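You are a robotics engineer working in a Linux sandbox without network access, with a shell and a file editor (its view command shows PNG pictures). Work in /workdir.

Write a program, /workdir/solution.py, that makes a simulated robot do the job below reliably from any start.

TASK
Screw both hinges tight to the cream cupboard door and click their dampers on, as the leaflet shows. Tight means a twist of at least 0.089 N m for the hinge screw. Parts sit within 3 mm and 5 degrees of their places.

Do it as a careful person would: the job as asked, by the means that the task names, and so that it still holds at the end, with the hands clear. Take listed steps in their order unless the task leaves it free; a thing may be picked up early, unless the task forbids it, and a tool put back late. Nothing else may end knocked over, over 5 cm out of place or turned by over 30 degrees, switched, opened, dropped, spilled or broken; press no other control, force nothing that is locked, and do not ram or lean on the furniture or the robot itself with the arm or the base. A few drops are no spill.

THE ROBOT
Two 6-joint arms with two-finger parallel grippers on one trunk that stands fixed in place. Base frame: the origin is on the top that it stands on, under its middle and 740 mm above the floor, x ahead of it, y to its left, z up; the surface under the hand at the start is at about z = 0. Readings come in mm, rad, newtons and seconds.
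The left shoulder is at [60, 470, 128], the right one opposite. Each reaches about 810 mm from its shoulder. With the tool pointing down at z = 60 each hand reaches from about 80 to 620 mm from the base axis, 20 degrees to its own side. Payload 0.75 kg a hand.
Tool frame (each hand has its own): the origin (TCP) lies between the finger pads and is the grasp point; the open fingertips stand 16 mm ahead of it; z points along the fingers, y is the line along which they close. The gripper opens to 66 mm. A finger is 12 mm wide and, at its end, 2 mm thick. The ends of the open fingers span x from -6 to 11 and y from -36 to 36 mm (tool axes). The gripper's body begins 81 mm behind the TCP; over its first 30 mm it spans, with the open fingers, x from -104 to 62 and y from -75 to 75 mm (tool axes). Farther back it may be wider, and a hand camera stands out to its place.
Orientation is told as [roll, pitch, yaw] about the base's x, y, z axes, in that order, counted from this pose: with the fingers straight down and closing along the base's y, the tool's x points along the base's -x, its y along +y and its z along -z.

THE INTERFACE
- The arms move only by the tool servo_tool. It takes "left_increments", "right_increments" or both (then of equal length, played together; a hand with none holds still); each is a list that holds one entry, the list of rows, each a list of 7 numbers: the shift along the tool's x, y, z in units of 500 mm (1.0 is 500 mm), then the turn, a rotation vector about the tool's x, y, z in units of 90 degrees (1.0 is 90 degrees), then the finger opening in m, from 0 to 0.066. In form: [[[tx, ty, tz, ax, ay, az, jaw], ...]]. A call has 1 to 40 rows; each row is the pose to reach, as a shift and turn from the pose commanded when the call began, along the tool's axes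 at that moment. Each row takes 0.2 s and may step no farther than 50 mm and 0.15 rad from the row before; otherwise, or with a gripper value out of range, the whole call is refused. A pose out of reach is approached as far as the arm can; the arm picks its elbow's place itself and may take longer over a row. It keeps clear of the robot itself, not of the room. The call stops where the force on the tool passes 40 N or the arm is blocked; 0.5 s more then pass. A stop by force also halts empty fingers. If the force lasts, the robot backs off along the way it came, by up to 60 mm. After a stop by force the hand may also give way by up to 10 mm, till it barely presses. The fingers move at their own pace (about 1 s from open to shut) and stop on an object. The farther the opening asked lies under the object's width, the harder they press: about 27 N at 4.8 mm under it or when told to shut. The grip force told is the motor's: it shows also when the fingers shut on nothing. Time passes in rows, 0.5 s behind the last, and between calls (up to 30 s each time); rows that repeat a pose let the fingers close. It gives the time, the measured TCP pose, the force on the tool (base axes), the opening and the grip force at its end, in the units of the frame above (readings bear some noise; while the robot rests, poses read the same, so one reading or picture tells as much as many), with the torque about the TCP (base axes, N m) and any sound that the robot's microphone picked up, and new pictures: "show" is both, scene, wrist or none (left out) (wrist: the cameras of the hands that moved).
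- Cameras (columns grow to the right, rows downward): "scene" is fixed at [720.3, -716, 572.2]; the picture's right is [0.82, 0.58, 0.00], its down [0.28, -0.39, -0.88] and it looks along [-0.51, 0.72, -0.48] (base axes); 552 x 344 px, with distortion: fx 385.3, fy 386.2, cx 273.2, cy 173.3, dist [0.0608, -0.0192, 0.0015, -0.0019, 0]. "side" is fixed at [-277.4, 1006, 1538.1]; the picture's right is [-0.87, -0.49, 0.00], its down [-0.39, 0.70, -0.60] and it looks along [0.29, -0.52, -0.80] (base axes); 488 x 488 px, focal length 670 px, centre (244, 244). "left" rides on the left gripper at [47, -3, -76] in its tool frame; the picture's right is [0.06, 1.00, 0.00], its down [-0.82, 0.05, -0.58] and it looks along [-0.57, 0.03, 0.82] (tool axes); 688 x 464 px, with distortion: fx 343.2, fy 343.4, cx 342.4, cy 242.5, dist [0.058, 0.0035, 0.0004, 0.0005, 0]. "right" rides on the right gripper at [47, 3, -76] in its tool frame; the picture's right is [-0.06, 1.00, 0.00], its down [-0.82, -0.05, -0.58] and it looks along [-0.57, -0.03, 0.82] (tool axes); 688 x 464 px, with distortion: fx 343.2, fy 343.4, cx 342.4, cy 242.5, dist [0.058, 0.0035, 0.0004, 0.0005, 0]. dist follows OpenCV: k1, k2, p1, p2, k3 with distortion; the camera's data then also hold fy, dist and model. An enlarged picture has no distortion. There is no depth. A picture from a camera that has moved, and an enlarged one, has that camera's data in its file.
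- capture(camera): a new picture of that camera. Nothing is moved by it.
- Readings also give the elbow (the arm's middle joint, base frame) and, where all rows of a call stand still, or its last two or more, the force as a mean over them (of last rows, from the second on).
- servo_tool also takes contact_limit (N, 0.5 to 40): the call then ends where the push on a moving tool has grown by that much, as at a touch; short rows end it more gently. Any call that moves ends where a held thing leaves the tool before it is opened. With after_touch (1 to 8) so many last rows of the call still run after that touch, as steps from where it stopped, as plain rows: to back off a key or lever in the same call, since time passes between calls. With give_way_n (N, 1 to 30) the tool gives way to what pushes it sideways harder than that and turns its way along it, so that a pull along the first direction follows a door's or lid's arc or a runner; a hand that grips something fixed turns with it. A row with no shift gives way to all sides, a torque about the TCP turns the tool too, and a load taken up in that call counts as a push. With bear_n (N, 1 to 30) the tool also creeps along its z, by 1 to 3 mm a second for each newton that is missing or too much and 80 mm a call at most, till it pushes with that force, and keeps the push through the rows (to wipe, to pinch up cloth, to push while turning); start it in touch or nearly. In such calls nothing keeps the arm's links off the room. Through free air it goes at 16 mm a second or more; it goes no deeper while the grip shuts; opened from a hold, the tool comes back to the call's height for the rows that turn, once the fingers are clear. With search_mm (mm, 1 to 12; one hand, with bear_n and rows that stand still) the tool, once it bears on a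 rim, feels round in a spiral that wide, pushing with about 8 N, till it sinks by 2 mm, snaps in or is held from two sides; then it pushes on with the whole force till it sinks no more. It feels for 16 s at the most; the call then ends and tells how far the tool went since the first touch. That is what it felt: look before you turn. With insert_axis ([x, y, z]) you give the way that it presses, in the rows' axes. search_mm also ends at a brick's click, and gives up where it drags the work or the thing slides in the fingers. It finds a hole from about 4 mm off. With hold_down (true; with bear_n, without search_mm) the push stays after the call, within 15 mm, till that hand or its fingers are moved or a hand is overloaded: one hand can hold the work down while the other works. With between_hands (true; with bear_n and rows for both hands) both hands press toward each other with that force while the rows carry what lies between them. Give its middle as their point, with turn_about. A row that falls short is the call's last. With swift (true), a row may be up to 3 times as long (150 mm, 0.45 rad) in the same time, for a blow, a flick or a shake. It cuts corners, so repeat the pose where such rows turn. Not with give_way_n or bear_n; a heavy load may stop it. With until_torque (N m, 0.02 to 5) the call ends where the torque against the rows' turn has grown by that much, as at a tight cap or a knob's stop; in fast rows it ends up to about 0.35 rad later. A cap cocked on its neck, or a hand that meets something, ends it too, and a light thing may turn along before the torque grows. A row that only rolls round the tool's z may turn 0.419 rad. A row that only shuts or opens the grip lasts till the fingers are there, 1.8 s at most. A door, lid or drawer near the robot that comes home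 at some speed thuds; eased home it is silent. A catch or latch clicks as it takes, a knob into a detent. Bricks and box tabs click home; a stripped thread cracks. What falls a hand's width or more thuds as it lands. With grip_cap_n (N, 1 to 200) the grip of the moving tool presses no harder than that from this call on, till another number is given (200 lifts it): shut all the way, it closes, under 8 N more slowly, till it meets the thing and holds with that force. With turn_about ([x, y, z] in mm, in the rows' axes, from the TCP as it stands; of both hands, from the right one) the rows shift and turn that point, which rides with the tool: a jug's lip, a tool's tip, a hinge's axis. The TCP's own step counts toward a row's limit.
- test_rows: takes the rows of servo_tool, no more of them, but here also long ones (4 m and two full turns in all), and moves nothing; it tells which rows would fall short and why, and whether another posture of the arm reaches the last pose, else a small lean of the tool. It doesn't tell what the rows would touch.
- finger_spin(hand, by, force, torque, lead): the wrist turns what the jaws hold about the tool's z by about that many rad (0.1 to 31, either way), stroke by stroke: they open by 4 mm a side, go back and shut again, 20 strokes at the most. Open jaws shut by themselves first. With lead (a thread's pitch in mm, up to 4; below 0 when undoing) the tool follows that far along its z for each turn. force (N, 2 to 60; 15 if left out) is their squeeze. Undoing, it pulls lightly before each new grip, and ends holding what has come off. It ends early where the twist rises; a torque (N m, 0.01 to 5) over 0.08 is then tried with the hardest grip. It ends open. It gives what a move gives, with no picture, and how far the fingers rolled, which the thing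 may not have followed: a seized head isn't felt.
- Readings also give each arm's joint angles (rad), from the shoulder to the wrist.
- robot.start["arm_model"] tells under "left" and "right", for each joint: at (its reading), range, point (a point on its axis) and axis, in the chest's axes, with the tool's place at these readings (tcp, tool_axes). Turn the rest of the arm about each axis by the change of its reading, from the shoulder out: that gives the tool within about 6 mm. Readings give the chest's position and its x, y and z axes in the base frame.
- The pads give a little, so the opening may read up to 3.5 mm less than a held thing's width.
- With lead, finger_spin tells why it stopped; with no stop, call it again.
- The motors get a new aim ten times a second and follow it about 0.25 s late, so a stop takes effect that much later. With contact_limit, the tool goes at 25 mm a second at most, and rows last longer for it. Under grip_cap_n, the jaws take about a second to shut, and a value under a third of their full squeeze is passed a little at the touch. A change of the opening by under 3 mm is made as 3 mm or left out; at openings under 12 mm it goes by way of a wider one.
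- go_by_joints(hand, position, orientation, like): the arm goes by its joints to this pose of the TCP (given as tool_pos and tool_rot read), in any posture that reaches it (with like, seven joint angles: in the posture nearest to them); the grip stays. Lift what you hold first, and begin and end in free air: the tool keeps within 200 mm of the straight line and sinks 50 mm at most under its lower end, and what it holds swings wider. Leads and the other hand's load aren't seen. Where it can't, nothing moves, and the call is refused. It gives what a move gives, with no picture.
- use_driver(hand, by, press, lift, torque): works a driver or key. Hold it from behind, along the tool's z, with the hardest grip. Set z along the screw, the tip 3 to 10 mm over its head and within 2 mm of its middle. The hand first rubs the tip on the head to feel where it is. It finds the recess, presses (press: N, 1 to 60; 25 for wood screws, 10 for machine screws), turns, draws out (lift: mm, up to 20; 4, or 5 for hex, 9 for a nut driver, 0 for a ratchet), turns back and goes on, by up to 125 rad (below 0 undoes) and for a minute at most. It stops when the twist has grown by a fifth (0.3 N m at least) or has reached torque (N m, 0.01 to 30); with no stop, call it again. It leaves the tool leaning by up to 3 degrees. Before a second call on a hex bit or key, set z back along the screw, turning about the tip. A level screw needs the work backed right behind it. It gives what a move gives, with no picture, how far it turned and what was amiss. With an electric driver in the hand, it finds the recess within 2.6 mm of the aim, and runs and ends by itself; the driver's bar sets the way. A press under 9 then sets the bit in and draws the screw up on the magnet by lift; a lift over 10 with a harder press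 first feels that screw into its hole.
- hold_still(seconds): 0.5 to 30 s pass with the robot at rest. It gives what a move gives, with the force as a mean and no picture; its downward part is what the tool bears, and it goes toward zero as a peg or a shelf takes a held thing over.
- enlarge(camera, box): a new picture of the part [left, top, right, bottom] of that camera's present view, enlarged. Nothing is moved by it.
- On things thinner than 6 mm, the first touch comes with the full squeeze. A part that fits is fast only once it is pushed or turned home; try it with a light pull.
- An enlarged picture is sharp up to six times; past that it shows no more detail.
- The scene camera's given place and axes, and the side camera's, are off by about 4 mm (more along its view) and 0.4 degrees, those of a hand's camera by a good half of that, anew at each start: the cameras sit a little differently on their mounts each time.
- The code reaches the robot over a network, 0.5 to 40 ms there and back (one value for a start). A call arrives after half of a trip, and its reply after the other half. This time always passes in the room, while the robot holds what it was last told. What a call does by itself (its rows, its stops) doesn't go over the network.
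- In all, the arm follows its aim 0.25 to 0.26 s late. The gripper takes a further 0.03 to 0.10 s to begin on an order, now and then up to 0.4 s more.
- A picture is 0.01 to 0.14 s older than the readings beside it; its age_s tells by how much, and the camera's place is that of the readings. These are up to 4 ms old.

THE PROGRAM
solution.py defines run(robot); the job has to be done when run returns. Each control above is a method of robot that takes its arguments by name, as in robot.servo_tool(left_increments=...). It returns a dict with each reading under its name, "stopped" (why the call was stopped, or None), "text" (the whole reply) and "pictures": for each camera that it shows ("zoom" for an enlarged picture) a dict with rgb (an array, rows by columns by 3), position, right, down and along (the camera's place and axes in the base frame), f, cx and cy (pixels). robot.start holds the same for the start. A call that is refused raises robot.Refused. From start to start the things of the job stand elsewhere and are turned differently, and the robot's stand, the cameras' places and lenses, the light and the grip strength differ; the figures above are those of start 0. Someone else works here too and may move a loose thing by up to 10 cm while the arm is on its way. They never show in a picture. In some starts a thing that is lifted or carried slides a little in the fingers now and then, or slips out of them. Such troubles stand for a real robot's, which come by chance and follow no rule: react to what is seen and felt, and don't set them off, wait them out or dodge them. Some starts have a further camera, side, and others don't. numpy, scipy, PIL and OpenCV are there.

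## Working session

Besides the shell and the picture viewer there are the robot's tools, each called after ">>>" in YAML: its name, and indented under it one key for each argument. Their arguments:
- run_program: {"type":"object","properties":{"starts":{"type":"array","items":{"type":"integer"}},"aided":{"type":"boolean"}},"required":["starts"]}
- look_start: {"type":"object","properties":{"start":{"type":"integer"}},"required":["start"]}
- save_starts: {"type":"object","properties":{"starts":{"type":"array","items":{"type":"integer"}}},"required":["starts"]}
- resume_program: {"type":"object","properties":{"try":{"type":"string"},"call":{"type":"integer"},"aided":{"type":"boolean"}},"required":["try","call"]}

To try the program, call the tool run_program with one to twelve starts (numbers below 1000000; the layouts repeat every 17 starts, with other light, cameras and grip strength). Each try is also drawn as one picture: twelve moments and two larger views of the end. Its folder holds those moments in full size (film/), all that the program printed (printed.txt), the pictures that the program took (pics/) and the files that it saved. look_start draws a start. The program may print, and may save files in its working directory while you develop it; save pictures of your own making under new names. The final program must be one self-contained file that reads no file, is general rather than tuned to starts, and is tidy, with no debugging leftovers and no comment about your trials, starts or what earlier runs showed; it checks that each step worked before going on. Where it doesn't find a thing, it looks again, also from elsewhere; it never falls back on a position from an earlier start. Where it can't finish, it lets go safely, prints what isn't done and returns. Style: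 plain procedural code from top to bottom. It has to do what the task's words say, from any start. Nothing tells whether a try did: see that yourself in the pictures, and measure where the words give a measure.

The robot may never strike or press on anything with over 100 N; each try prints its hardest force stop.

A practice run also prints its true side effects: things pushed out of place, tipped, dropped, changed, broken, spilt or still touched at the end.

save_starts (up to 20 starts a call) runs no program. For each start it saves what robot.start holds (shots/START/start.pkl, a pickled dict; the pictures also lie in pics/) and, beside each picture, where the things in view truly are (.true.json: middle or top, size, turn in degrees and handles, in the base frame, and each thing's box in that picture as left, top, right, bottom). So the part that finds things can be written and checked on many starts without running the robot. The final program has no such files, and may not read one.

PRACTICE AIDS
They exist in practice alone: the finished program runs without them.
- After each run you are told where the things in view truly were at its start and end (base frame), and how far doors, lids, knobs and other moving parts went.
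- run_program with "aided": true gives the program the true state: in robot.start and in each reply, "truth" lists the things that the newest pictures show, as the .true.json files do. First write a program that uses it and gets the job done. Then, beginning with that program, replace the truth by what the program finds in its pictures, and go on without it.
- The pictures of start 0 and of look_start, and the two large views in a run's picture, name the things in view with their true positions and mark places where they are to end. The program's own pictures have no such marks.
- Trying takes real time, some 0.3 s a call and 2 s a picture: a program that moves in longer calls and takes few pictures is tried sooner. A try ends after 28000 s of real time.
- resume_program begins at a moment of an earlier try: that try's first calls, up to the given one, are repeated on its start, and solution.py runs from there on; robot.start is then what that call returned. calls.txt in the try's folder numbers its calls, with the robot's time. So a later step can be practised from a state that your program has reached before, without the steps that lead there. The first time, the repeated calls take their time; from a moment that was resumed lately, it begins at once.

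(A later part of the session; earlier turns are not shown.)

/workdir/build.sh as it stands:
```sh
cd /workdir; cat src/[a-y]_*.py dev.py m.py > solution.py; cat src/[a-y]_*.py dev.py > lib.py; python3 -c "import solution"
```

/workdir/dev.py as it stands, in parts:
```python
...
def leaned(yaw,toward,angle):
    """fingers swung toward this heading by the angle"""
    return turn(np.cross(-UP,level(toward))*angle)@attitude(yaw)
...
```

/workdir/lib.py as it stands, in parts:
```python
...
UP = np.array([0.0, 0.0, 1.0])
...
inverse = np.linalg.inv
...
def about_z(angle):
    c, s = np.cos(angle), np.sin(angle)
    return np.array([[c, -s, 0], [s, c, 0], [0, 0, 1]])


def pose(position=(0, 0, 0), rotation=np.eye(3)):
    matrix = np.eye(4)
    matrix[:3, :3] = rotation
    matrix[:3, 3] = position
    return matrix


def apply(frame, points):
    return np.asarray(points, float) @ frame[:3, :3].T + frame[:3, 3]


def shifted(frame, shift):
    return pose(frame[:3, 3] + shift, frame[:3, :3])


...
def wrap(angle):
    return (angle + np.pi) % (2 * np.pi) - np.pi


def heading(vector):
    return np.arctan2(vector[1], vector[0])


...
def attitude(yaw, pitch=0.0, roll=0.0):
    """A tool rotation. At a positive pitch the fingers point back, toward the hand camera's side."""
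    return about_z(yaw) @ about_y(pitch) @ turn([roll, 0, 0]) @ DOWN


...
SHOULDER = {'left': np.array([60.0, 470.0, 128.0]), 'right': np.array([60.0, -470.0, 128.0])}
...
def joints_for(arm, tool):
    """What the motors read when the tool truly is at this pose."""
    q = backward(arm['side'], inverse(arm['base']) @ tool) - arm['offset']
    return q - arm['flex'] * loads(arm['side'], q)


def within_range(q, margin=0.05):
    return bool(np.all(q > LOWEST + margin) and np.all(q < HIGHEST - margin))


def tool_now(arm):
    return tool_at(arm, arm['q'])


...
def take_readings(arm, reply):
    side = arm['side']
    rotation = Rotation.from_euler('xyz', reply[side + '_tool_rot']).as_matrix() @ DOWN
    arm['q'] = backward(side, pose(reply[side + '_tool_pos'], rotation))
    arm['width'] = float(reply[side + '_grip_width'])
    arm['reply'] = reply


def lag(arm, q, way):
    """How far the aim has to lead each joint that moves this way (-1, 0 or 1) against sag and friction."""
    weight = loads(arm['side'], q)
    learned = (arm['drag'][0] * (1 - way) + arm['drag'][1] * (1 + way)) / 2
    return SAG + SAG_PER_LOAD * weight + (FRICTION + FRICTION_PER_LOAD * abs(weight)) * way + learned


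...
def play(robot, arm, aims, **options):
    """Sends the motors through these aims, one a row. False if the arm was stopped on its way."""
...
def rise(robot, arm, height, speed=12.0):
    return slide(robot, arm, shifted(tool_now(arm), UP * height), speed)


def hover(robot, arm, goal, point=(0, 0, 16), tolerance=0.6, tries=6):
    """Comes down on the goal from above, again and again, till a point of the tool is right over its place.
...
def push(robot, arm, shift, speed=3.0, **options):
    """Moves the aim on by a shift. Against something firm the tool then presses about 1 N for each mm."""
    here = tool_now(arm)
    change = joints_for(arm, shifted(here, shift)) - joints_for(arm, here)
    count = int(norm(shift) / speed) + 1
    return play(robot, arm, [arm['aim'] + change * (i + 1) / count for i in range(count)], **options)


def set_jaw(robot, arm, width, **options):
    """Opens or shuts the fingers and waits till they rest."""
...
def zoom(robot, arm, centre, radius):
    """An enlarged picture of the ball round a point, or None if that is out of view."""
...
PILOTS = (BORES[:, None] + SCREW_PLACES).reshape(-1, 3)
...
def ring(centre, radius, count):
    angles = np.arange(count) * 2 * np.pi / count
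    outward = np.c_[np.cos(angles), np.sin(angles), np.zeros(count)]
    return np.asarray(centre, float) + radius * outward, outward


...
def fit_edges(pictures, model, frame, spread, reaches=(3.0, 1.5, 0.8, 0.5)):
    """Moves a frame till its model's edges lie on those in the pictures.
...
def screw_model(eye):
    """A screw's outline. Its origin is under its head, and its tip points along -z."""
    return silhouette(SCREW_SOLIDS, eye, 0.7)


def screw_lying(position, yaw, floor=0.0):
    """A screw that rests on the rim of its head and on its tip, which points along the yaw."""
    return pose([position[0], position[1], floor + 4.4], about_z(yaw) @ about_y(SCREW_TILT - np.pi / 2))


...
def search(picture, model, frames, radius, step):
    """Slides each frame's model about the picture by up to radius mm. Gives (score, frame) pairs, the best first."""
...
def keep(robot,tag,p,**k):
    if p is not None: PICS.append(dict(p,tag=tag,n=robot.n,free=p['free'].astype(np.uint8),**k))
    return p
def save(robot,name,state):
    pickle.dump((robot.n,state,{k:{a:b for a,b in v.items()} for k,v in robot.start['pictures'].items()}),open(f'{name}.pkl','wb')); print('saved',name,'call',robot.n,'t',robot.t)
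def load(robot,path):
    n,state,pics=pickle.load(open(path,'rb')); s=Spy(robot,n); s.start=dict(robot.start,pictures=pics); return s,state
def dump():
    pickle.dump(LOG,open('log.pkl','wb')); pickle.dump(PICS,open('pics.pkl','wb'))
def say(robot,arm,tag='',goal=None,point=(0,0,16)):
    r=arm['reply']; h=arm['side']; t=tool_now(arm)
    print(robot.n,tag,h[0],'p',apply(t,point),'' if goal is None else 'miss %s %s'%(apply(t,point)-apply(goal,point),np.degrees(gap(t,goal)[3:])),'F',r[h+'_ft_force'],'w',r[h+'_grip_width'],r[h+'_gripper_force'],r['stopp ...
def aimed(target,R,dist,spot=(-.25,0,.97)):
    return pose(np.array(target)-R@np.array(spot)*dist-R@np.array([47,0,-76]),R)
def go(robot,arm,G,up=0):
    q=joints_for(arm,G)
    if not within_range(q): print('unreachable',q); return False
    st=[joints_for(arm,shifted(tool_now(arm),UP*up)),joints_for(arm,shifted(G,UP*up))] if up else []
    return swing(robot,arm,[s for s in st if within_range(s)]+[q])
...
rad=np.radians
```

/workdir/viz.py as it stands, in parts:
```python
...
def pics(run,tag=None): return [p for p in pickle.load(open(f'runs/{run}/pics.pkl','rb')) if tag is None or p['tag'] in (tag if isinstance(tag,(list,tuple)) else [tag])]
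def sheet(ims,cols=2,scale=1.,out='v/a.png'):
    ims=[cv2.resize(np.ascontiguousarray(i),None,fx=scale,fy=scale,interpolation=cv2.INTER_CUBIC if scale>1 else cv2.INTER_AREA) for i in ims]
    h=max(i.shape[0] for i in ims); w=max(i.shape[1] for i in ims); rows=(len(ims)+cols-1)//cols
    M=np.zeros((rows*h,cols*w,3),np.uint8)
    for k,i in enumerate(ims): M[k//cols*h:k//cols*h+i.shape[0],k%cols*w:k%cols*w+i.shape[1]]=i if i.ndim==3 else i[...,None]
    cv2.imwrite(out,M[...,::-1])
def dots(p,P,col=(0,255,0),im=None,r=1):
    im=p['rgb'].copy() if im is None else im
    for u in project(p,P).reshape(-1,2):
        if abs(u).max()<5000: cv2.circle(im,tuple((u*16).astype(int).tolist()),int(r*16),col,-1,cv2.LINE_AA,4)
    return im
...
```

```bash
cd /workdir; cat > m.py <<'EOF'
def run(robot):
    robot,arms=load(robot,'/workdir/runs/017_start6/st.pkl')
    try: main(robot,arms)
    finally: dump()
def main(robot,arms):
    L,R=arms['left'],arms['right']
    P=np.array([-253,-68,3.])
    b=heading(P+[430,30,0]-SHOULDER['left'])
    go(robot,L,aimed(P,attitude(b+np.pi),150),40); say(robot,L,'look')
    p=keep(robot,'lying',zoom(robot,L,P,18))
    r=search(p,screw_model,[screw_lying(P,y) for y in np.arange(48)*np.pi/24],14,.35)
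    S,sh=fit_edges([p],screw_model,r[0][1],np.array([.2,2,2,.1,.02,.001]),(1.,.6,.4)); psi=heading(-S[:3,2]); print(r[0][0],sh,S[:3,3],np.degrees(psi))
    head=apply(S,[0,0,1.4])
    Rg=attitude(psi+np.pi,rad(35)); G=pose(head-Rg@[1,0,13.4],Rg)
    print(joints_for(L,G))
    L['jaw']=24
    if not go(robot,L,shifted(G,UP*30),30): return
    say(robot,L,'above',G)
    keep(robot,'above',zoom(robot,L,head,25))
    n=robot.n; ok=hover(robot,L,shifted(G,UP*2),(1,0,13.4),1.0); say(robot,L,'hover %s %d'%(ok,robot.n-n),G)
    for k in range(3):
        push(robot,L,-UP*2); say(robot,L,'push',G)
    keep(robot,'at',zoom(robot,L,head,18))
    set_jaw(robot,L,0); say(robot,L,'shut',G)
    keep(robot,'shut',zoom(robot,L,head,18))
    rise(robot,L,50); say(robot,L,'up')
    S0=tool_now(L)@inverse(G)@S
    p=keep(robot,'held',zoom(robot,L,apply(S0,[0,0,-5]),18),S0=S0,tool=tool_now(L))
    save(robot,'st',(arms,inverse(G)@S))
EOF
sh build.sh
```

```text
(no output)
```

>>> resume_program:
  try: "017_start6"
  call: 254

```text
start 6: the program ran to its end; ended at 316 s after 2 calls; force stops 0; side effects: none; picture: runs/018_start6/film.png
truly, at the start (base frame, mm): cup hinge middle [524.0, 346.0, 11.0], turned -81.0 degrees; cup hinge middle [234.0, 77.0, 11.0], turned 119.0 degrees; hinge damper middle [221.0, 215.0, 9.0], turned 54.0 degrees; hinge screw middle [215.0, -134.0, 3.0], turned -92.0 degrees; hinge screw middle [284.0, -38.0, 4.0], turned -102.0 degrees; hinge damper middle [490.0, 447.0, 9.0], turned 102.0 degrees; hinge screw middle [177.0, -38.0, 4.0], turned -159.0 degrees; hinge screw middle [89.0, -168.0, 3.0], turned 180.0 degrees; cupboard door middle [430.0, 30.0, 9.0], turned -90.0 degrees; electric cross screwdriver middle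 [466.0, -263.0, 159.0], turned -100.0 degrees; way bar (green end pushed in: it drives in; red: o middle [462.0, -262.0, 108.0], slid to 5.0 (shut -5.0, open 5.0); cross screwdriver middle [452.0, -346.0, 101.0], turned -100.0 degrees; tool block middle [460.0, -306.0, 35.0], turned -100.0 degrees; leaflet middle [707.0, 92.0, 133.0], turned -90.0 degrees
truly, at the end (base frame, mm): cup hinge middle [295.0, 129.0, 22.0], turned -90.0 degrees; cup hinge middle [234.0, 77.0, 11.0], turned 119.0 degrees; hinge damper middle [221.0, 215.0, 9.0], turned 54.0 degrees; hinge screw middle [215.0, -134.0, 3.0], turned -92.0 degrees; hinge screw middle [284.0, -38.0, 4.0], turned -102.0 degrees; hinge damper middle [490.0, 447.0, 9.0], turned 102.0 degrees; hinge screw middle [177.0, -38.0, 4.0], turned -159.0 degrees; hinge screw middle [89.0, -168.0, 3.0], turned 180.0 degrees; cupboard door middle [430.0, 30.0, 9.0], turned -90.0 degrees; electric cross screwdriver middle [466.0, -263.0, 159.0], turned -100.0 degrees; cross screwdriver middle [452.0, -346.0, 101.0], turned -100.0 degrees; way bar (green end pushed in: it drives in; red: o middle [462.0, -262.0, 108.0], slid to 5.0 (shut -5.0, open 5.0); electric cross screwdriver shaft middle [467.0, -264.0, 55.0], turned to 0.0 degrees (shut 0.0, open 360.0); tool block middle [460.0, -306.0, 35.0], turned -100.0 degrees
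truly, parts that move: way bar (green end pushed in: it drives in; red: o slides from -5 (shut) to 5 (open) mm: 5 at the start, 5 to 5 on the way, 5 at the end; electric cross screwdriver shaft turns from 0 (shut) to 360 (open) degrees: 0 at the start, 0 to 0 on the way, 0 at the end
unreachable [-1.32  0.58  1.22 -0.08  1.32 -3.13]
254 look l p [-135.84  100.     80.22]  F [0.2, -1.1, -5.6] w 30.0 0.1 
0.0 0.0 [-234.85  -45.52    4.4 ] -0.0
[-1.53  0.62  1.48  0.61  1.11  1.26]
```

```bash
cd /workdir; cat >> dev.py <<'EOF'
def nearest(arm,cands):
    c=[(abs(joints_for(arm,G)-arm['q']).sum()+pen,i) for i,(G,pen) in enumerate(cands) if within_range(joints_for(arm,G),.08)]
    return cands[min(c)[1]][0] if c else None
def view(robot,arm,P,d=150):
    G=nearest(arm,[(aimed(P,leaned(rad(y),rad(t),rad(a)),d),a*.1) for y in range(0,360,30) for t in range(0,360,45) for a in(0,15,30)])
    return go(robot,arm,G,30)
EOF
python3 - <<'EOF'
s=open('m.py').read()
s=s.replace("""    b=heading(P+[430,30,0]-SHOULDER['left'])
    go(robot,L,aimed(P,attitude(b+np.pi),150),40); say(robot,L,'look')""","    view(robot,L,P); say(robot,L,'look')")
open('m.py','w').write(s)
EOF
sh build.sh
```

```text
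(no output)
```

>>> resume_program:
  try: "017_start6"
  call: 254

```text
start 6: the program ran to its end; ended at 339 s after 16 calls; force stops 0; side effects: hinge screw2 is still touched; picture: runs/019_start6/film.png
truly, at the start (base frame, mm): cup hinge middle [524.0, 346.0, 11.0], turned -81.0 degrees; cup hinge middle [234.0, 77.0, 11.0], turned 119.0 degrees; hinge damper middle [221.0, 215.0, 9.0], turned 54.0 degrees; hinge screw middle [215.0, -134.0, 3.0], turned -92.0 degrees; hinge screw middle [284.0, -38.0, 4.0], turned -102.0 degrees; hinge damper middle [490.0, 447.0, 9.0], turned 102.0 degrees; hinge screw middle [177.0, -38.0, 4.0], turned -159.0 degrees; hinge screw middle [89.0, -168.0, 3.0], turned 180.0 degrees; cupboard door middle [430.0, 30.0, 9.0], turned -90.0 degrees; electric cross screwdriver middle [466.0, -263.0, 159.0], turned -100.0 degrees; way bar (green end pushed in: it drives in; red: o middle [462.0, -262.0, 108.0], slid to 5.0 (shut -5.0, open 5.0); cross screwdriver middle [452.0, -346.0, 101.0], turned -100.0 degrees; tool block middle [460.0, -306.0, 35.0], turned -100.0 degrees; leaflet middle [707.0, 92.0, 133.0], turned -90.0 degrees
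truly, at the end (base frame, mm): cup hinge middle [295.0, 129.0, 22.0], turned -90.0 degrees; cup hinge middle [234.0, 77.0, 11.0], turned 119.0 degrees; hinge damper middle [221.0, 215.0, 9.0], turned 54.0 degrees; hinge screw middle [215.0, -134.0, 3.0], turned -92.0 degrees; hinge screw middle [284.0, -38.0, 4.0], turned -102.0 degrees; hinge damper middle [490.0, 447.0, 9.0], turned 102.0 degrees; hinge screw middle [177.0, -39.0, 53.0], turned 179.0 degrees; hinge screw middle [89.0, -168.0, 3.0], turned 180.0 degrees; cupboard door middle [430.0, 30.0, 9.0], turned -90.0 degrees; electric cross screwdriver middle [466.0, -263.0, 159.0], turned -100.0 degrees; cross screwdriver middle [452.0, -346.0, 101.0], turned -100.0 degrees; way bar (green end pushed in: it drives in; red: o middle [462.0, -262.0, 108.0], slid to 5.0 (shut -5.0, open 5.0); electric cross screwdriver shaft middle [467.0, -264.0, 55.0], turned to 0.0 degrees (shut 0.0, open 360.0); tool block middle [460.0, -306.0, 35.0], turned -100.0 degrees
truly, parts that move: way bar (green end pushed in: it drives in; red: o slides from -5 (shut) to 5 (open) mm: 5 at the start, 5 to 5 on the way, 5 at the end; electric cross screwdriver shaft turns from 0 (shut) to 360 (open) degrees: 0 at the start, 0 to 0 on the way, 0 at the end
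255 look l p [-262.61  -61.87   57.04]  F [-0.3, 0.0, 4.0] w 30.0 0.1 
0.6732892 0.9438202247191011 [-248.06  -65.87    4.36] -159.74717348527136
[-1.07  0.73  1.28 -0.72  1.26 -1.2 ]
258 above l p [-246.46  -66.15   33.  ] miss [ 0.94 -0.53 31.1 ] [-0.08  0.28 -0.2 ] F [0.3, -1.6, 3.8] w 24.1 0.1 
261 hover True 2 l p [-246.7   -64.78    3.51] miss [0.7  0.85 1.61] [ 0.05 -0.06  0.12] F [1.2, -0.6, 3.8] w 24.1 0.2 
262 push l p [-246.72  -65.06    2.32] miss [0.68 0.56 0.42] [ 0.05 -0.06  0.11] F [0.4, -0.6, 4.6] w 23.9 0.0 
263 push l p [-246.57  -65.27    2.32] miss [0.83 0.36 0.42] [-0.07  0.03  0.01] F [1.2, 0.9, 5.7] w 24.1 0.6 
264 push l p [-246.53  -65.42    2.32] miss [0.87 0.2  0.42] [-0.18  0.05  0.18] F [-0.7, 3.6, 8.3] w 24.6 1.8 
267 shut l p [-246.41  -65.51    2.32] miss [0.98 0.12 0.42] [-0.17  0.3   0.18] F [0.5, 4.0, 9.4] w 8.0 32.7 
269 up l p [-246.03  -66.56   51.66]  F [0.3, -0.3, -6.2] w 8.0 32.9 
saved st call 270 t 338.8
```

```bash
cd /workdir; cat > t.py <<'EOF'
from viz import *
P=pics('019_start6'); ims=[p['rgb'] for p in P]
p=P[-1]
S0=p['S0']
F,sh=fit_edges([p],screw_model,S0,np.array([2,2,2,.2,.2,.001]),(2,1.,.6,.4)); T=inverse(p['tool']); print(sh,(T@F)[:3,3],(T@F)[:3,2],(T@S0)[:3,3],(T@S0)[:3,2])
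ims.append(dots(p,apply(F,screw_model(apply(inverse(F),p['pose'][:3,3]))[0]),im=dots(p,apply(S0,screw_model(apply(inverse(S0),p['pose'][:3,3]))[0]),(255,0,0))))
sheet(ims,2)
EOF
python3 t.py
```

```text
0.953125 [ 1.96  0.22 15.59] [-0.67  0.03 -0.74] [ 1.99  0.   14.39] [-0.7   0.   -0.71]
```

View /workdir/v/a.png

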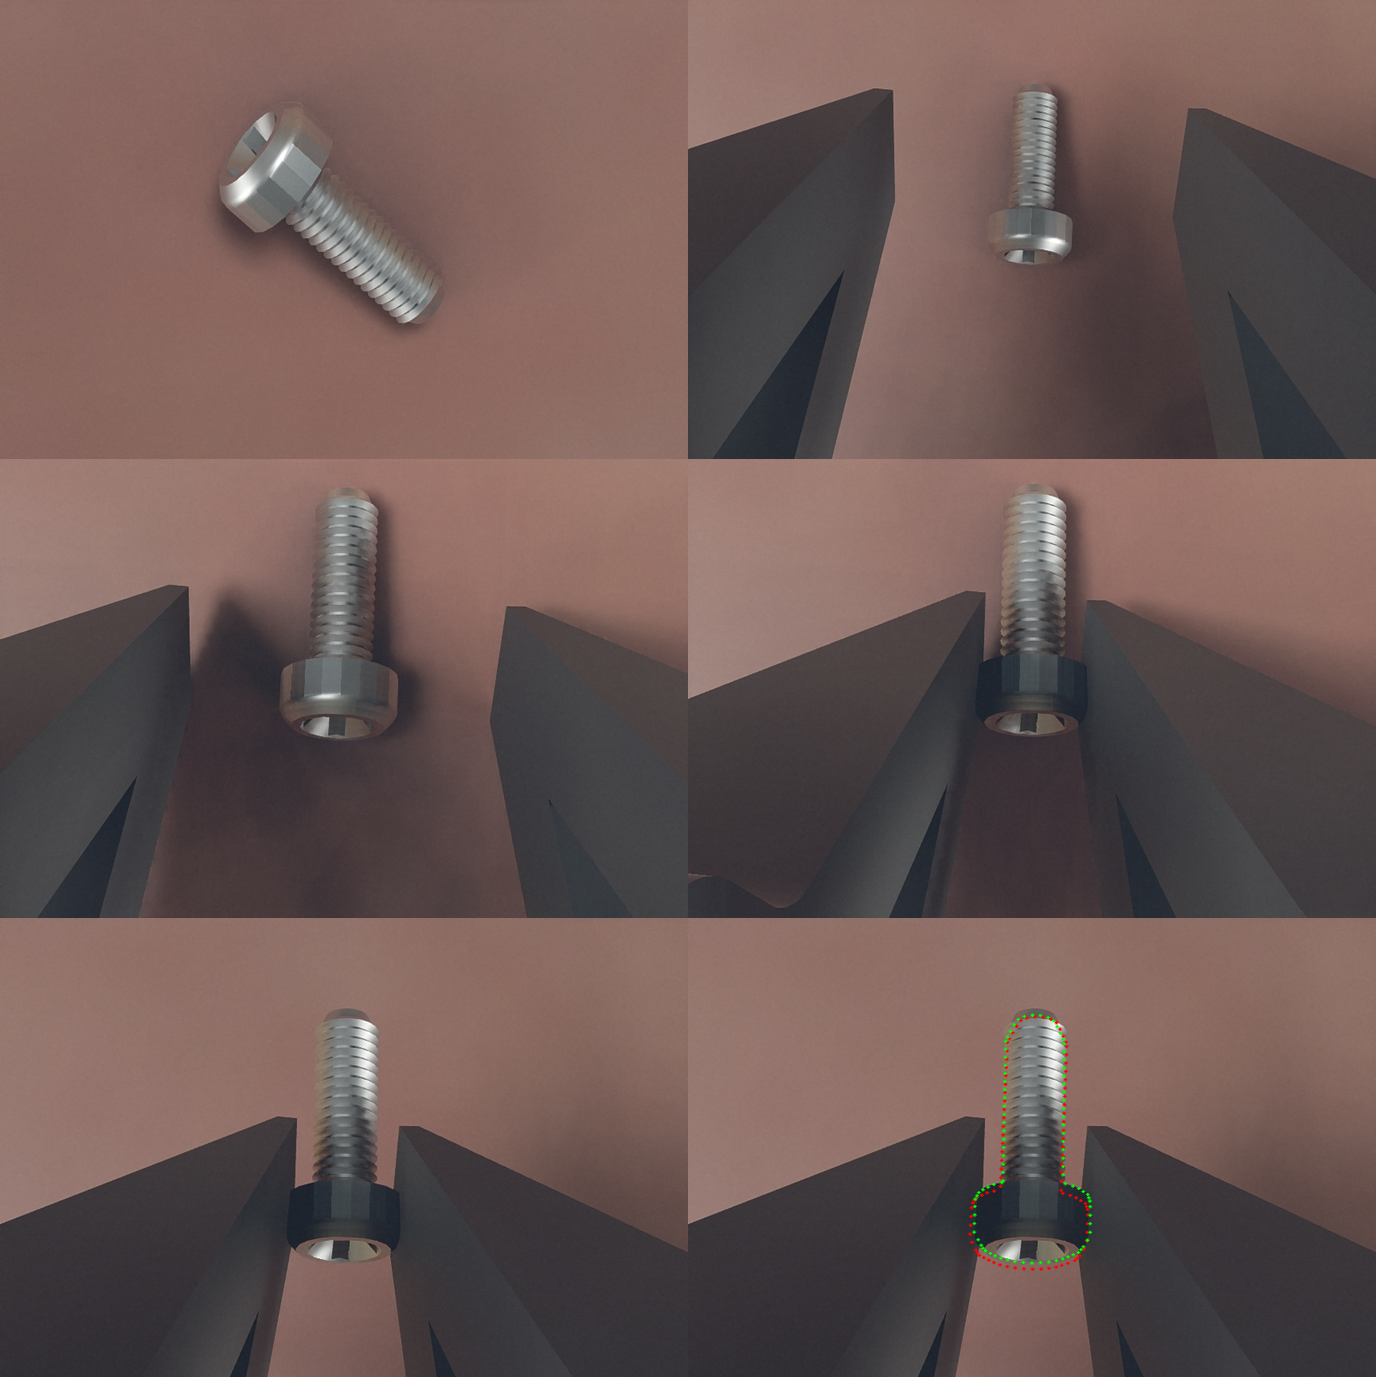

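```bash
cd /workdir; cat > m.py <<'EOF'
def run(robot):
    robot,(arms,h)=load(robot,'/workdir/runs/019_start6/st.pkl')
    try: main(robot,arms,h)
    finally: dump()
def main(robot,arms,h):
    L,R=arms['left'],arms['right']
    S0=tool_now(L)@h
    p=zoom(robot,L,apply(S0,[0,0,-5]),18)
    F,sh=fit_edges([p],screw_model,S0,np.array([1,1,1,.1,.1,.001]),(2,1.,.6,.4)); h=inverse(tool_now(L))@F
    P=PILOTS[1]; print(P)
    # screw frames upright
    c=[]
    for y in range(0,360,15):
        G=pose(P+[0,0,15],about_z(rad(y)))@inverse(h); q=joints_for(L,G)
        if within_range(q): print(y,np.degrees(heading(G[:3,2])).round(),q)
        if within_range(q,.15) and q[4]>.6: c.append((G,3*abs(wrap(heading(G[:3,2])-rad(0)))))
    G=nearest(L,c); print('chosen',np.degrees(heading(G[:3,2])))
    tip=apply(h,[0,0,-15])
    go(robot,L,shifted(G,UP*30),30); say(robot,L,'over',G,tip)
    V=nearest(R,[(aimed(P+[0,0,10],leaned(rad(y),rad(90),rad(a)),230,(-.1,0,1)),(60-a)*.2) for y in range(0,360,30) for a in(60,50,40)])
    go(robot,R,V,0); say(robot,R,'watch')
    def both(tag):
        keep(robot,tag,zoom(robot,L,P+[0,0,10],18),tool=tool_now(L),h=h); keep(robot,tag,zoom(robot,R,P+[0,0,10],18),tool=tool_now(L),h=h)
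    n=robot.n; ok=hover(robot,L,shifted(G,UP*6),tip,.4); say(robot,L,'hover %s %d'%(ok,robot.n-n),G,tip)
    both('hover')
    save(robot,'hov',(arms,h,G))
    for k in range(6):
        push(robot,L,-UP*2.5); say(robot,L,'push',G,tip)
        if k in(2,5): both('push')
    save(robot,'st',(arms,h,G))
EOF
sh build.sh
```

```text
(no output)
```

>>> resume_program:
  try: "019_start6"
  call: 270

```text
start 6: the program ran to its end; ended at 363 s after 20 calls; force stops 0; side effects: hinge screw2 is still touched; picture: runs/020_start6/film.png
truly, at the start (base frame, mm): cup hinge middle [524.0, 346.0, 11.0], turned -81.0 degrees; cup hinge middle [234.0, 77.0, 11.0], turned 119.0 degrees; hinge damper middle [221.0, 215.0, 9.0], turned 54.0 degrees; hinge screw middle [215.0, -134.0, 3.0], turned -92.0 degrees; hinge screw middle [284.0, -38.0, 4.0], turned -102.0 degrees; hinge damper middle [490.0, 447.0, 9.0], turned 102.0 degrees; hinge screw middle [177.0, -38.0, 4.0], turned -159.0 degrees; hinge screw middle [89.0, -168.0, 3.0], turned 180.0 degrees; cupboard door middle [430.0, 30.0, 9.0], turned -90.0 degrees; electric cross screwdriver middle [466.0, -263.0, 159.0], turned -100.0 degrees; way bar (green end pushed in: it drives in; red: o middle [462.0, -262.0, 108.0], slid to 5.0 (shut -5.0, open 5.0); cross screwdriver middle [452.0, -346.0, 101.0], turned -100.0 degrees; tool block middle [460.0, -306.0, 35.0], turned -100.0 degrees; leaflet middle [707.0, 92.0, 133.0], turned -90.0 degrees
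truly, at the end (base frame, mm): cup hinge middle [294.0, 130.0, 22.0], turned -91.0 degrees; cup hinge middle [234.0, 77.0, 11.0], turned 119.0 degrees; hinge damper middle [221.0, 215.0, 9.0], turned 54.0 degrees; hinge screw middle [215.0, -134.0, 3.0], turned -92.0 degrees; hinge screw middle [284.0, -38.0, 4.0], turned -102.0 degrees; hinge damper middle [490.0, 447.0, 9.0], turned 102.0 degrees; hinge screw middle [335.0, 105.0, 25.0], turned 173.0 degrees; hinge screw middle [89.0, -168.0, 3.0], turned 180.0 degrees; cupboard door middle [430.0, 30.0, 9.0], turned -90.0 degrees; way bar (green end pushed in: it drives in; red: o middle [462.0, -262.0, 108.0], slid to 5.0 (shut -5.0, open 5.0); electric cross screwdriver middle [466.0, -263.0, 159.0], turned -100.0 degrees; tool block middle [460.0, -306.0, 35.0], turned -100.0 degrees; cross screwdriver middle [452.0, -346.0, 101.0], turned -100.0 degrees; leaflet middle [707.0, 92.0, 133.0], turned -90.0 degrees
truly, parts that move: way bar (green end pushed in: it drives in; red: o slides from -5 (shut) to 5 (open) mm: 5 at the start, 5 to 5 on the way, 5 at the end; electric cross screwdriver shaft turns from 0 (shut) to 360 (open) degrees: 0 at the start, 0 to 0 on the way, 0 at the end
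[-94.5  76.   18. ]
0 -178.0 [-0.68  0.85  1.03 -0.58  1.83  2.48]
15 -163.0 [-0.63  0.74  1.24 -0.68  1.65  2.36]
30 -148.0 [-0.59  0.63  1.44 -0.78  1.45  2.25]
45 -133.0 [-0.57  0.53  1.63 -0.88  1.25  2.16]
60 -118.0 [-0.57  0.42  1.81 -1.    1.04  2.08]
75 -103.0 [-0.59  0.33  1.98 -1.14  0.82  2.  ]
90 -88.0 [-0.64  0.25  2.11 -1.31  0.59  1.93]
105 -73.0 [-0.73  0.19  2.21 -1.51  0.35  1.87]
150 -28.0 [-1.08  0.2   2.19  1.29  0.4  -1.77]
165 -13.0 [-1.16  0.27  2.08  1.09  0.64 -1.83]
180 2.0 [-1.21  0.35  1.94  0.94  0.87 -1.9 ]
195 17.0 [-1.23  0.45  1.77  0.81  1.08 -1.98]
210 32.0 [-1.22  0.55  1.58  0.69  1.29 -2.06]
225 47.0 [-1.19  0.66  1.39  0.59  1.49 -2.16]
240 62.0 [-1.15  0.76  1.18  0.49  1.69 -2.27]
255 77.0 [-1.1   0.87  0.98  0.39  1.88 -2.39]
270 92.0 [-1.04  0.98  0.77  0.28  2.05 -2.55]
345 167.0 [-0.73  0.95  0.82 -0.48  2.01  2.63]
chosen 1.5192667823744297
272 over l p [-94.98  73.71  49.68] miss [-0.48 -2.29 31.68] [-0.33  0.25 -0.37] F [0.0, -0.3, 4.3] w 7.8 33.0 
273 watch r p [-82.51 -53.92  77.61]  F [1.9, -0.4, 3.1] w 65.7 0.1 
278 hover True 5 l p [-94.93  75.72  24.24] miss [-0.43 -0.28  6.24] [-0.17 -0.05  0.19] F [0.1, -1.3, 3.1] w 7.8 32.9 
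saved hov call 280 t 358.3
281 push l p [-94.99  75.27  21.09] miss [-0.49 -0.73  3.09] [-0.26 -0.03  0.07] F [1.5, -1.1, 3.3] w 7.8 32.9 
282 push l p [-94.97  75.28  19.91] miss [-0.47 -0.72  1.91] [-0.27 -0.13 -0.  ] F [0.6, -0.4, 4.0] w 7.8 33.1 
283 push l p [-94.24  74.77  18.24] miss [ 0.26 -1.23  0.24] [-0.28 -0.29 -0.08] F [0.5, 1.1, 6.0] w 7.8 32.6 
286 push l p [-94.55  75.08  16.22] miss [-0.05 -0.92 -1.78] [-0.38 -0.29  0.04] F [-1.6, 1.7, 8.1] w 7.8 32.9 
287 push l p [-94.35  75.08  16.2 ] miss [ 0.15 -0.92 -1.8 ] [-0.36 -0.47  0.3 ] F [-1.6, 2.3, 10.1] w 7.8 33.0 
288 push l p [-94.3   74.92  16.15] miss [ 0.2  -1.08 -1.85] [-0.45 -0.69  0.15] F [-4.3, 3.9, 13.2] w 7.8 33.0 
saved st call 290 t 362.6
```

```bash
cd /workdir; cat > t.py <<'EOF'
from viz import *
P=pics('020_start6'); ims=[]
for p in P:
    F=p['tool']@p['h']
    ims.append(dots(p,apply(F,screw_model(apply(inverse(F),p['pose'][:3,3]))[0]),im=dots(p,ring(PILOTS[1]+[0,0,3],3.05,20)[0],(255,0,0))))
sheet(ims,2)
EOF
python3 t.py
```

```text
(no output)
```

View /workdir/v/a.png

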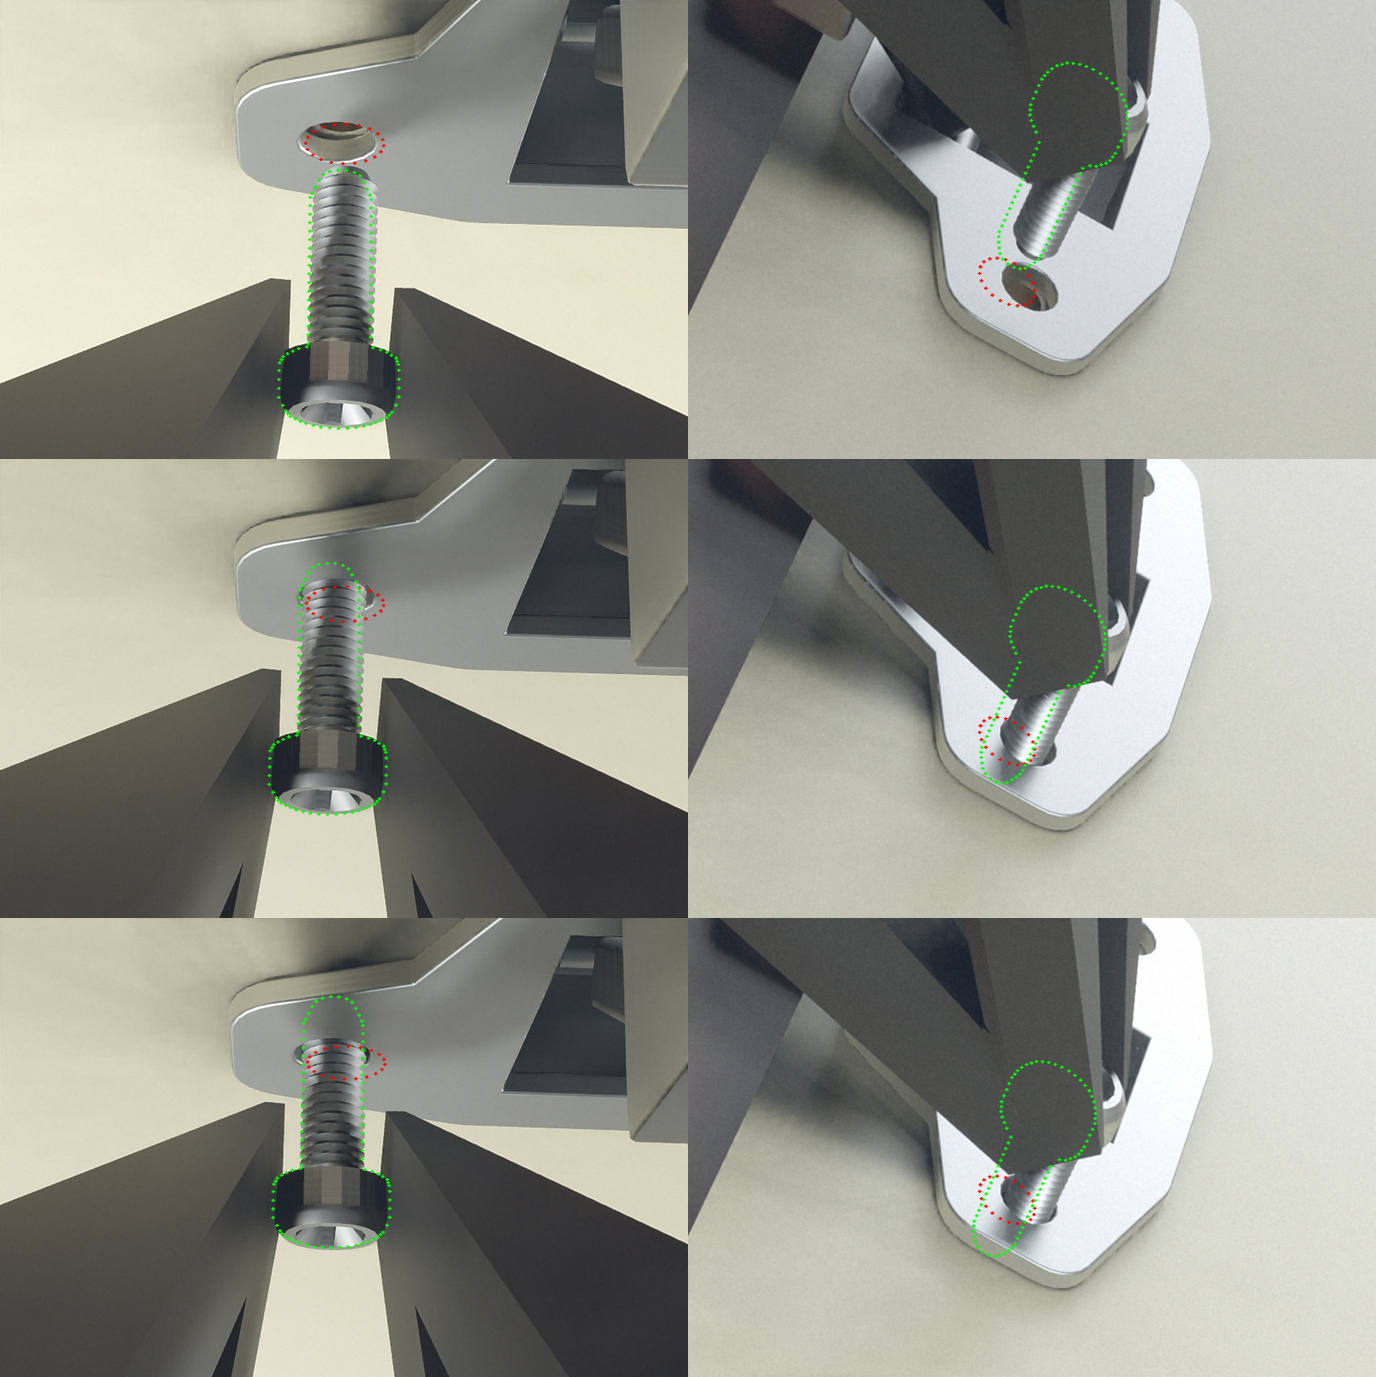

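```bash
cd /workdir; cat > m.py <<'EOF'
def run(robot):
    robot,(arms,h,G)=load(robot,'/workdir/runs/020_start6/st.pkl')
    try: main(robot,arms,h,G)
    finally: dump()
def main(robot,arms,h,G):
    L,R=arms['left'],arms['right']
    P=PILOTS[1]; tip=apply(h,[0,0,-15])
    def both(tag):
        keep(robot,tag,zoom(robot,L,P+[0,0,10],18),tool=tool_now(L),h=h); keep(robot,tag,zoom(robot,R,P+[0,0,10],18),tool=tool_now(L),h=h)
    q=L['q']; play(robot,L,[q+lag(L,q,np.zeros(6))]*3); say(robot,L,'relax',G,tip)
    set_jaw(robot,L,22); say(robot,L,'open',G,tip)
    rise(robot,L,25); both('released')
    head=P+[0,0,-2.5+15+1.4]
    c=[(pose(head+[0,0,13.5],attitude(rad(y))),0) for y in range(0,360,15)]
    for G,_ in c: print(joints_for(L,G)[5].round(1),end=' ')
    G=min((G for G,_ in c),key=lambda G:abs(joints_for(L,G)[5]))
    go(robot,L,shifted(G,UP*25),15)
    n=robot.n; ok=hover(robot,L,G,(0,0,14),.5); say(robot,L,'hover %s %d'%(ok,robot.n-n),G)
    both('over')
    save(robot,'hov',(arms,h,G))
    r=robot.finger_spin(hand='left',by=12,force=15,torque=.1,lead=.8); take_readings(L,r); print(r['text']); say(robot,L,'spun',G)
    both('spun')
    save(robot,'st',(arms,h,G))
EOF
sh build.sh
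```

```text
(no output)
```

>>> resume_program:
  try: "020_start6"
  call: 290

```text
start 6: the program ran to its end; ended at 387 s after 17 calls; force stops 0; side effects: none; picture: runs/021_start6/film.png
truly, at the start (base frame, mm): cup hinge middle [524.0, 346.0, 11.0], turned -81.0 degrees; cup hinge middle [234.0, 77.0, 11.0], turned 119.0 degrees; hinge damper middle [221.0, 215.0, 9.0], turned 54.0 degrees; hinge screw middle [215.0, -134.0, 3.0], turned -92.0 degrees; hinge screw middle [284.0, -38.0, 4.0], turned -102.0 degrees; hinge damper middle [490.0, 447.0, 9.0], turned 102.0 degrees; hinge screw middle [177.0, -38.0, 4.0], turned -159.0 degrees; hinge screw middle [89.0, -168.0, 3.0], turned 180.0 degrees; cupboard door middle [430.0, 30.0, 9.0], turned -90.0 degrees; electric cross screwdriver middle [466.0, -263.0, 159.0], turned -100.0 degrees; way bar (green end pushed in: it drives in; red: o middle [462.0, -262.0, 108.0], slid to 5.0 (shut -5.0, open 5.0); cross screwdriver middle [452.0, -346.0, 101.0], turned -100.0 degrees; tool block middle [460.0, -306.0, 35.0], turned -100.0 degrees; leaflet middle [707.0, 92.0, 133.0], turned -90.0 degrees
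truly, at the end (base frame, mm): cup hinge middle [295.0, 130.0, 22.0], turned -90.0 degrees; cup hinge middle [234.0, 77.0, 11.0], turned 119.0 degrees; hinge damper middle [221.0, 215.0, 9.0], turned 54.0 degrees; hinge screw middle [215.0, -134.0, 3.0], turned -92.0 degrees; hinge screw middle [284.0, -38.0, 4.0], turned -102.0 degrees; hinge damper middle [490.0, 447.0, 9.0], turned 102.0 degrees; hinge screw middle [321.0, 103.0, 22.0], turned 136.0 degrees; hinge screw middle [89.0, -168.0, 3.0], turned 180.0 degrees; cupboard door middle [431.0, 30.0, 9.0], turned -90.0 degrees; way bar (green end pushed in: it drives in; red: o middle [462.0, -262.0, 108.0], slid to 5.0 (shut -5.0, open 5.0); electric cross screwdriver middle [466.0, -263.0, 159.0], turned -100.0 degrees; tool block middle [460.0, -306.0, 35.0], turned -100.0 degrees; cross screwdriver middle [452.0, -346.0, 101.0], turned -100.0 degrees; leaflet middle [707.0, 92.0, 133.0], turned -90.0 degrees
truly, parts that move: way bar (green end pushed in: it drives in; red: o slides from -5 (shut) to 5 (open) mm: 5 at the start, 5 to 5 on the way, 5 at the end; electric cross screwdriver shaft turns from 0 (shut) to 360 (open) degrees: 0 at the start, 0 to 0 on the way, 0 at the end
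291 relax l p [-93.12  76.49  12.19] miss [ 1.38  0.49 -5.81] [-0.07 -0.5   0.31] F [-0.2, -0.9, -2.6] w 7.8 33.5 
292 open l p [-93.01  75.4   12.44] miss [ 1.49 -0.6  -5.56] [-0.22 -0.44  0.04] F [2.0, -4.9, -3.5] w 21.8 0.0 
-0.9 -1.2 -1.4 -1.7 -2.0 -2.2 -2.5 -2.7 -3.0 3.0 2.8 2.5 2.2 2.0 1.7 1.4 1.2 0.9 0.7 0.4 0.1 -0.1 -0.4 -0.6 302 hover True 6 l p [-94.3   75.54  29.72] miss [ 0.2  -0.46  0.32] [0.09 0.12 0.22] F [1.1, -1.1, 4.1] w 21.8 0.1 
saved hov call 304 t 384.1
time: 387.0
left_tool_pos: [331.8, 106.0, 46.5]
left_tool_rot: [-0.079, 0.002, -0.733]
left_ft_force: [-2.5, 4.1, 1.9]
left_mean force: [-2.48, 4.56, 1.21]
left_moment: [-0.1, -0.03, -0.07]
left_grip_width: 0.0
left_gripper_force: 23.0
left_joint angles: [0.895, 0.438, 0.0, 1.576, 0.086, 1.119, 0.124]
left_elbow: [172.9, 329.2, 373.9]
right_tool_pos: [336.8, -34.4, 78.2]
right_tool_rot: [0.714, 0.81, -0.672]
right_ft_force: [-0.8, -0.4, 0.4]
right_mean force: [-0.26, -0.67, 1.22]
right_moment: [-0.01, -0.01, 0.02]
right_grip_width: 65.7
right_gripper_force: 0.0
right_joint angles: [0.756, 0.375, 0.0, 1.937, 1.574, 0.689, 0.483]
right_elbow: [179.9, -356.9, 384.9]
chest position: [0.0, 0.0, 127.9]
chest axes: [[1.0, 0.0, 0.0], [0.0, 1.0, 0.0], [0.0, 0.0, 1.0]]
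fingers rolled: 0.0
strokes: 0
stopped: the jaws are shut, and hold nothing
305 spun l p [-95.54  76.93  27.33] miss [-1.04  0.93 -2.07] [0.29 0.34 0.21] F [-2.5, 4.1, 1.9] w 0.0 23.0 the jaws are shut, and hold nothing
saved st call 307 t 387.0
```

```bash
cd /workdir; cat > t.py <<'EOF'
from viz import *
import sys
P=pics(sys.argv[1]); sheet([p['rgb'] for p in P],2,float(sys.argv[2]) if len(sys.argv)>2 else 1.)
print([(p['tag'],p['n']) for p in P])
EOF
cp t.py show.py; python3 show.py 021_start6 .7
```

```text
[('released', 294), ('released', 295), ('over', 303), ('over', 304), ('spun', 306), ('spun', 307)]
```

View /workdir/v/a.png

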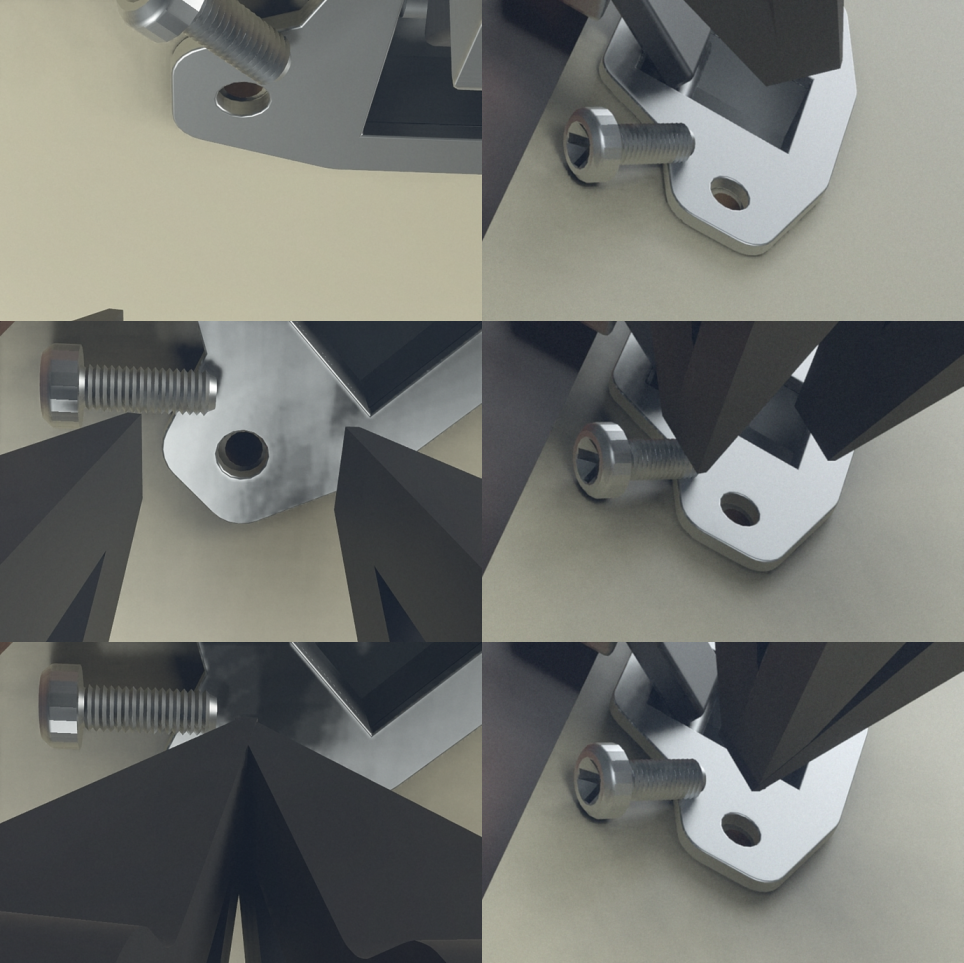

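```bash
cd /workdir; cat > m.py <<'EOF'
def run(robot):
    robot,(arms,h,G)=load(robot,'/workdir/runs/020_start6/hov.pkl')
    try: main(robot,arms,h,G)
    finally: dump()
def main(robot,arms,h,G):
    L,R=arms['left'],arms['right']
    P=PILOTS[1]; tip=apply(h,[0,0,-15])
    def both(tag):
        keep(robot,tag,zoom(robot,L,P+[0,0,10],18),tool=tool_now(L),h=h); keep(robot,tag,zoom(robot,R,P+[0,0,10],18),tool=tool_now(L),h=h)
    for k in range(4):
        push(robot,L,-UP*2.5); say(robot,L,'push',G,tip)
    both('in'); robot.hold_still(seconds=1); 
    set_jaw(robot,L,22); say(robot,L,'open',G,tip); both('open')
    rise(robot,L,25); both('released')
    save(robot,'stand',(arms,h,G))
EOF
sh build.sh
```

```text
(no output)
```

>>> resume_program:
  try: "020_start6"
  call: 280

```text
start 6: the program ran to its end; ended at 365 s after 13 calls; force stops 0; side effects: none; picture: runs/022_start6/film.png
truly, at the start (base frame, mm): cup hinge middle [524.0, 346.0, 11.0], turned -81.0 degrees; cup hinge middle [234.0, 77.0, 11.0], turned 119.0 degrees; hinge damper middle [221.0, 215.0, 9.0], turned 54.0 degrees; hinge screw middle [215.0, -134.0, 3.0], turned -92.0 degrees; hinge screw middle [284.0, -38.0, 4.0], turned -102.0 degrees; hinge damper middle [490.0, 447.0, 9.0], turned 102.0 degrees; hinge screw middle [177.0, -38.0, 4.0], turned -159.0 degrees; hinge screw middle [89.0, -168.0, 3.0], turned 180.0 degrees; cupboard door middle [430.0, 30.0, 9.0], turned -90.0 degrees; electric cross screwdriver middle [466.0, -263.0, 159.0], turned -100.0 degrees; way bar (green end pushed in: it drives in; red: o middle [462.0, -262.0, 108.0], slid to 5.0 (shut -5.0, open 5.0); cross screwdriver middle [452.0, -346.0, 101.0], turned -100.0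 degrees; tool block middle [460.0, -306.0, 35.0], turned -100.0 degrees; leaflet middle [707.0, 92.0, 133.0], turned -90.0 degrees
truly, at the end (base frame, mm): cup hinge middle [294.0, 130.0, 22.0], turned -90.0 degrees; cup hinge middle [234.0, 77.0, 11.0], turned 119.0 degrees; hinge damper middle [221.0, 215.0, 9.0], turned 54.0 degrees; hinge screw middle [215.0, -134.0, 3.0], turned -92.0 degrees; hinge screw middle [284.0, -38.0, 4.0], turned -102.0 degrees; hinge damper middle [490.0, 447.0, 9.0], turned 102.0 degrees; hinge screw middle [341.0, 101.0, 22.0], turned -139.0 degrees; hinge screw middle [89.0, -168.0, 3.0], turned 180.0 degrees; cupboard door middle [430.0, 30.0, 9.0], turned -90.0 degrees; way bar (green end pushed in: it drives in; red: o middle [462.0, -262.0, 108.0], slid to 5.0 (shut -5.0, open 5.0); electric cross screwdriver middle [466.0, -263.0, 159.0], turned -100.0 degrees; tool block middle [460.0, -306.0, 35.0], turned -100.0 degrees; cross screwdriver middle [452.0, -346.0, 101.0], turned -100.0 degrees; leaflet middle [707.0, 92.0, 133.0], turned -90.0 degrees
truly, parts that move: way bar (green end pushed in: it drives in; red: o slides from -5 (shut) to 5 (open) mm: 5 at the start, 5 to 5 on the way, 5 at the end; electric cross screwdriver shaft turns from 0 (shut) to 360 (open) degrees: 0 at the start, 0 to 0 on the way, 0 at the end
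281 push l p [-95.49  75.77  21.99] miss [-0.99 -0.23  3.99] [-0.25 -0.02 -0.09] F [0.2, -0.3, 4.4] w 8.0 33.0 
282 push l p [-94.68  74.81  20.41] miss [-0.18 -1.19  2.41] [-0.35 -0.18 -0.2 ] F [1.0, -0.2, 5.6] w 8.0 32.8 
283 push l p [-94.9   74.75  18.38] miss [-0.4  -1.25  0.38] [-0.35 -0.17 -0.22] F [0.0, -1.4, 5.9] w 8.0 33.1 
284 push l p [-93.92  73.96  18.37] miss [ 0.58 -2.04  0.37] [-0.49 -0.51 -0.3 ] F [-0.8, -0.4, 8.6] w 8.0 33.1 
288 open l p [-94.58  76.31  12.75] miss [-0.08  0.31 -5.25] [ 0.26 -0.28  0.09] F [-0.6, 2.2, 2.6] w 21.8 0.1 
saved stand call 293 t 365.4
```

```bash
cd /workdir; python3 show.py 022_start6 .7
```

```text
[('in', 285), ('in', 286), ('open', 289), ('open', 290), ('released', 292), ('released', 293)]
```

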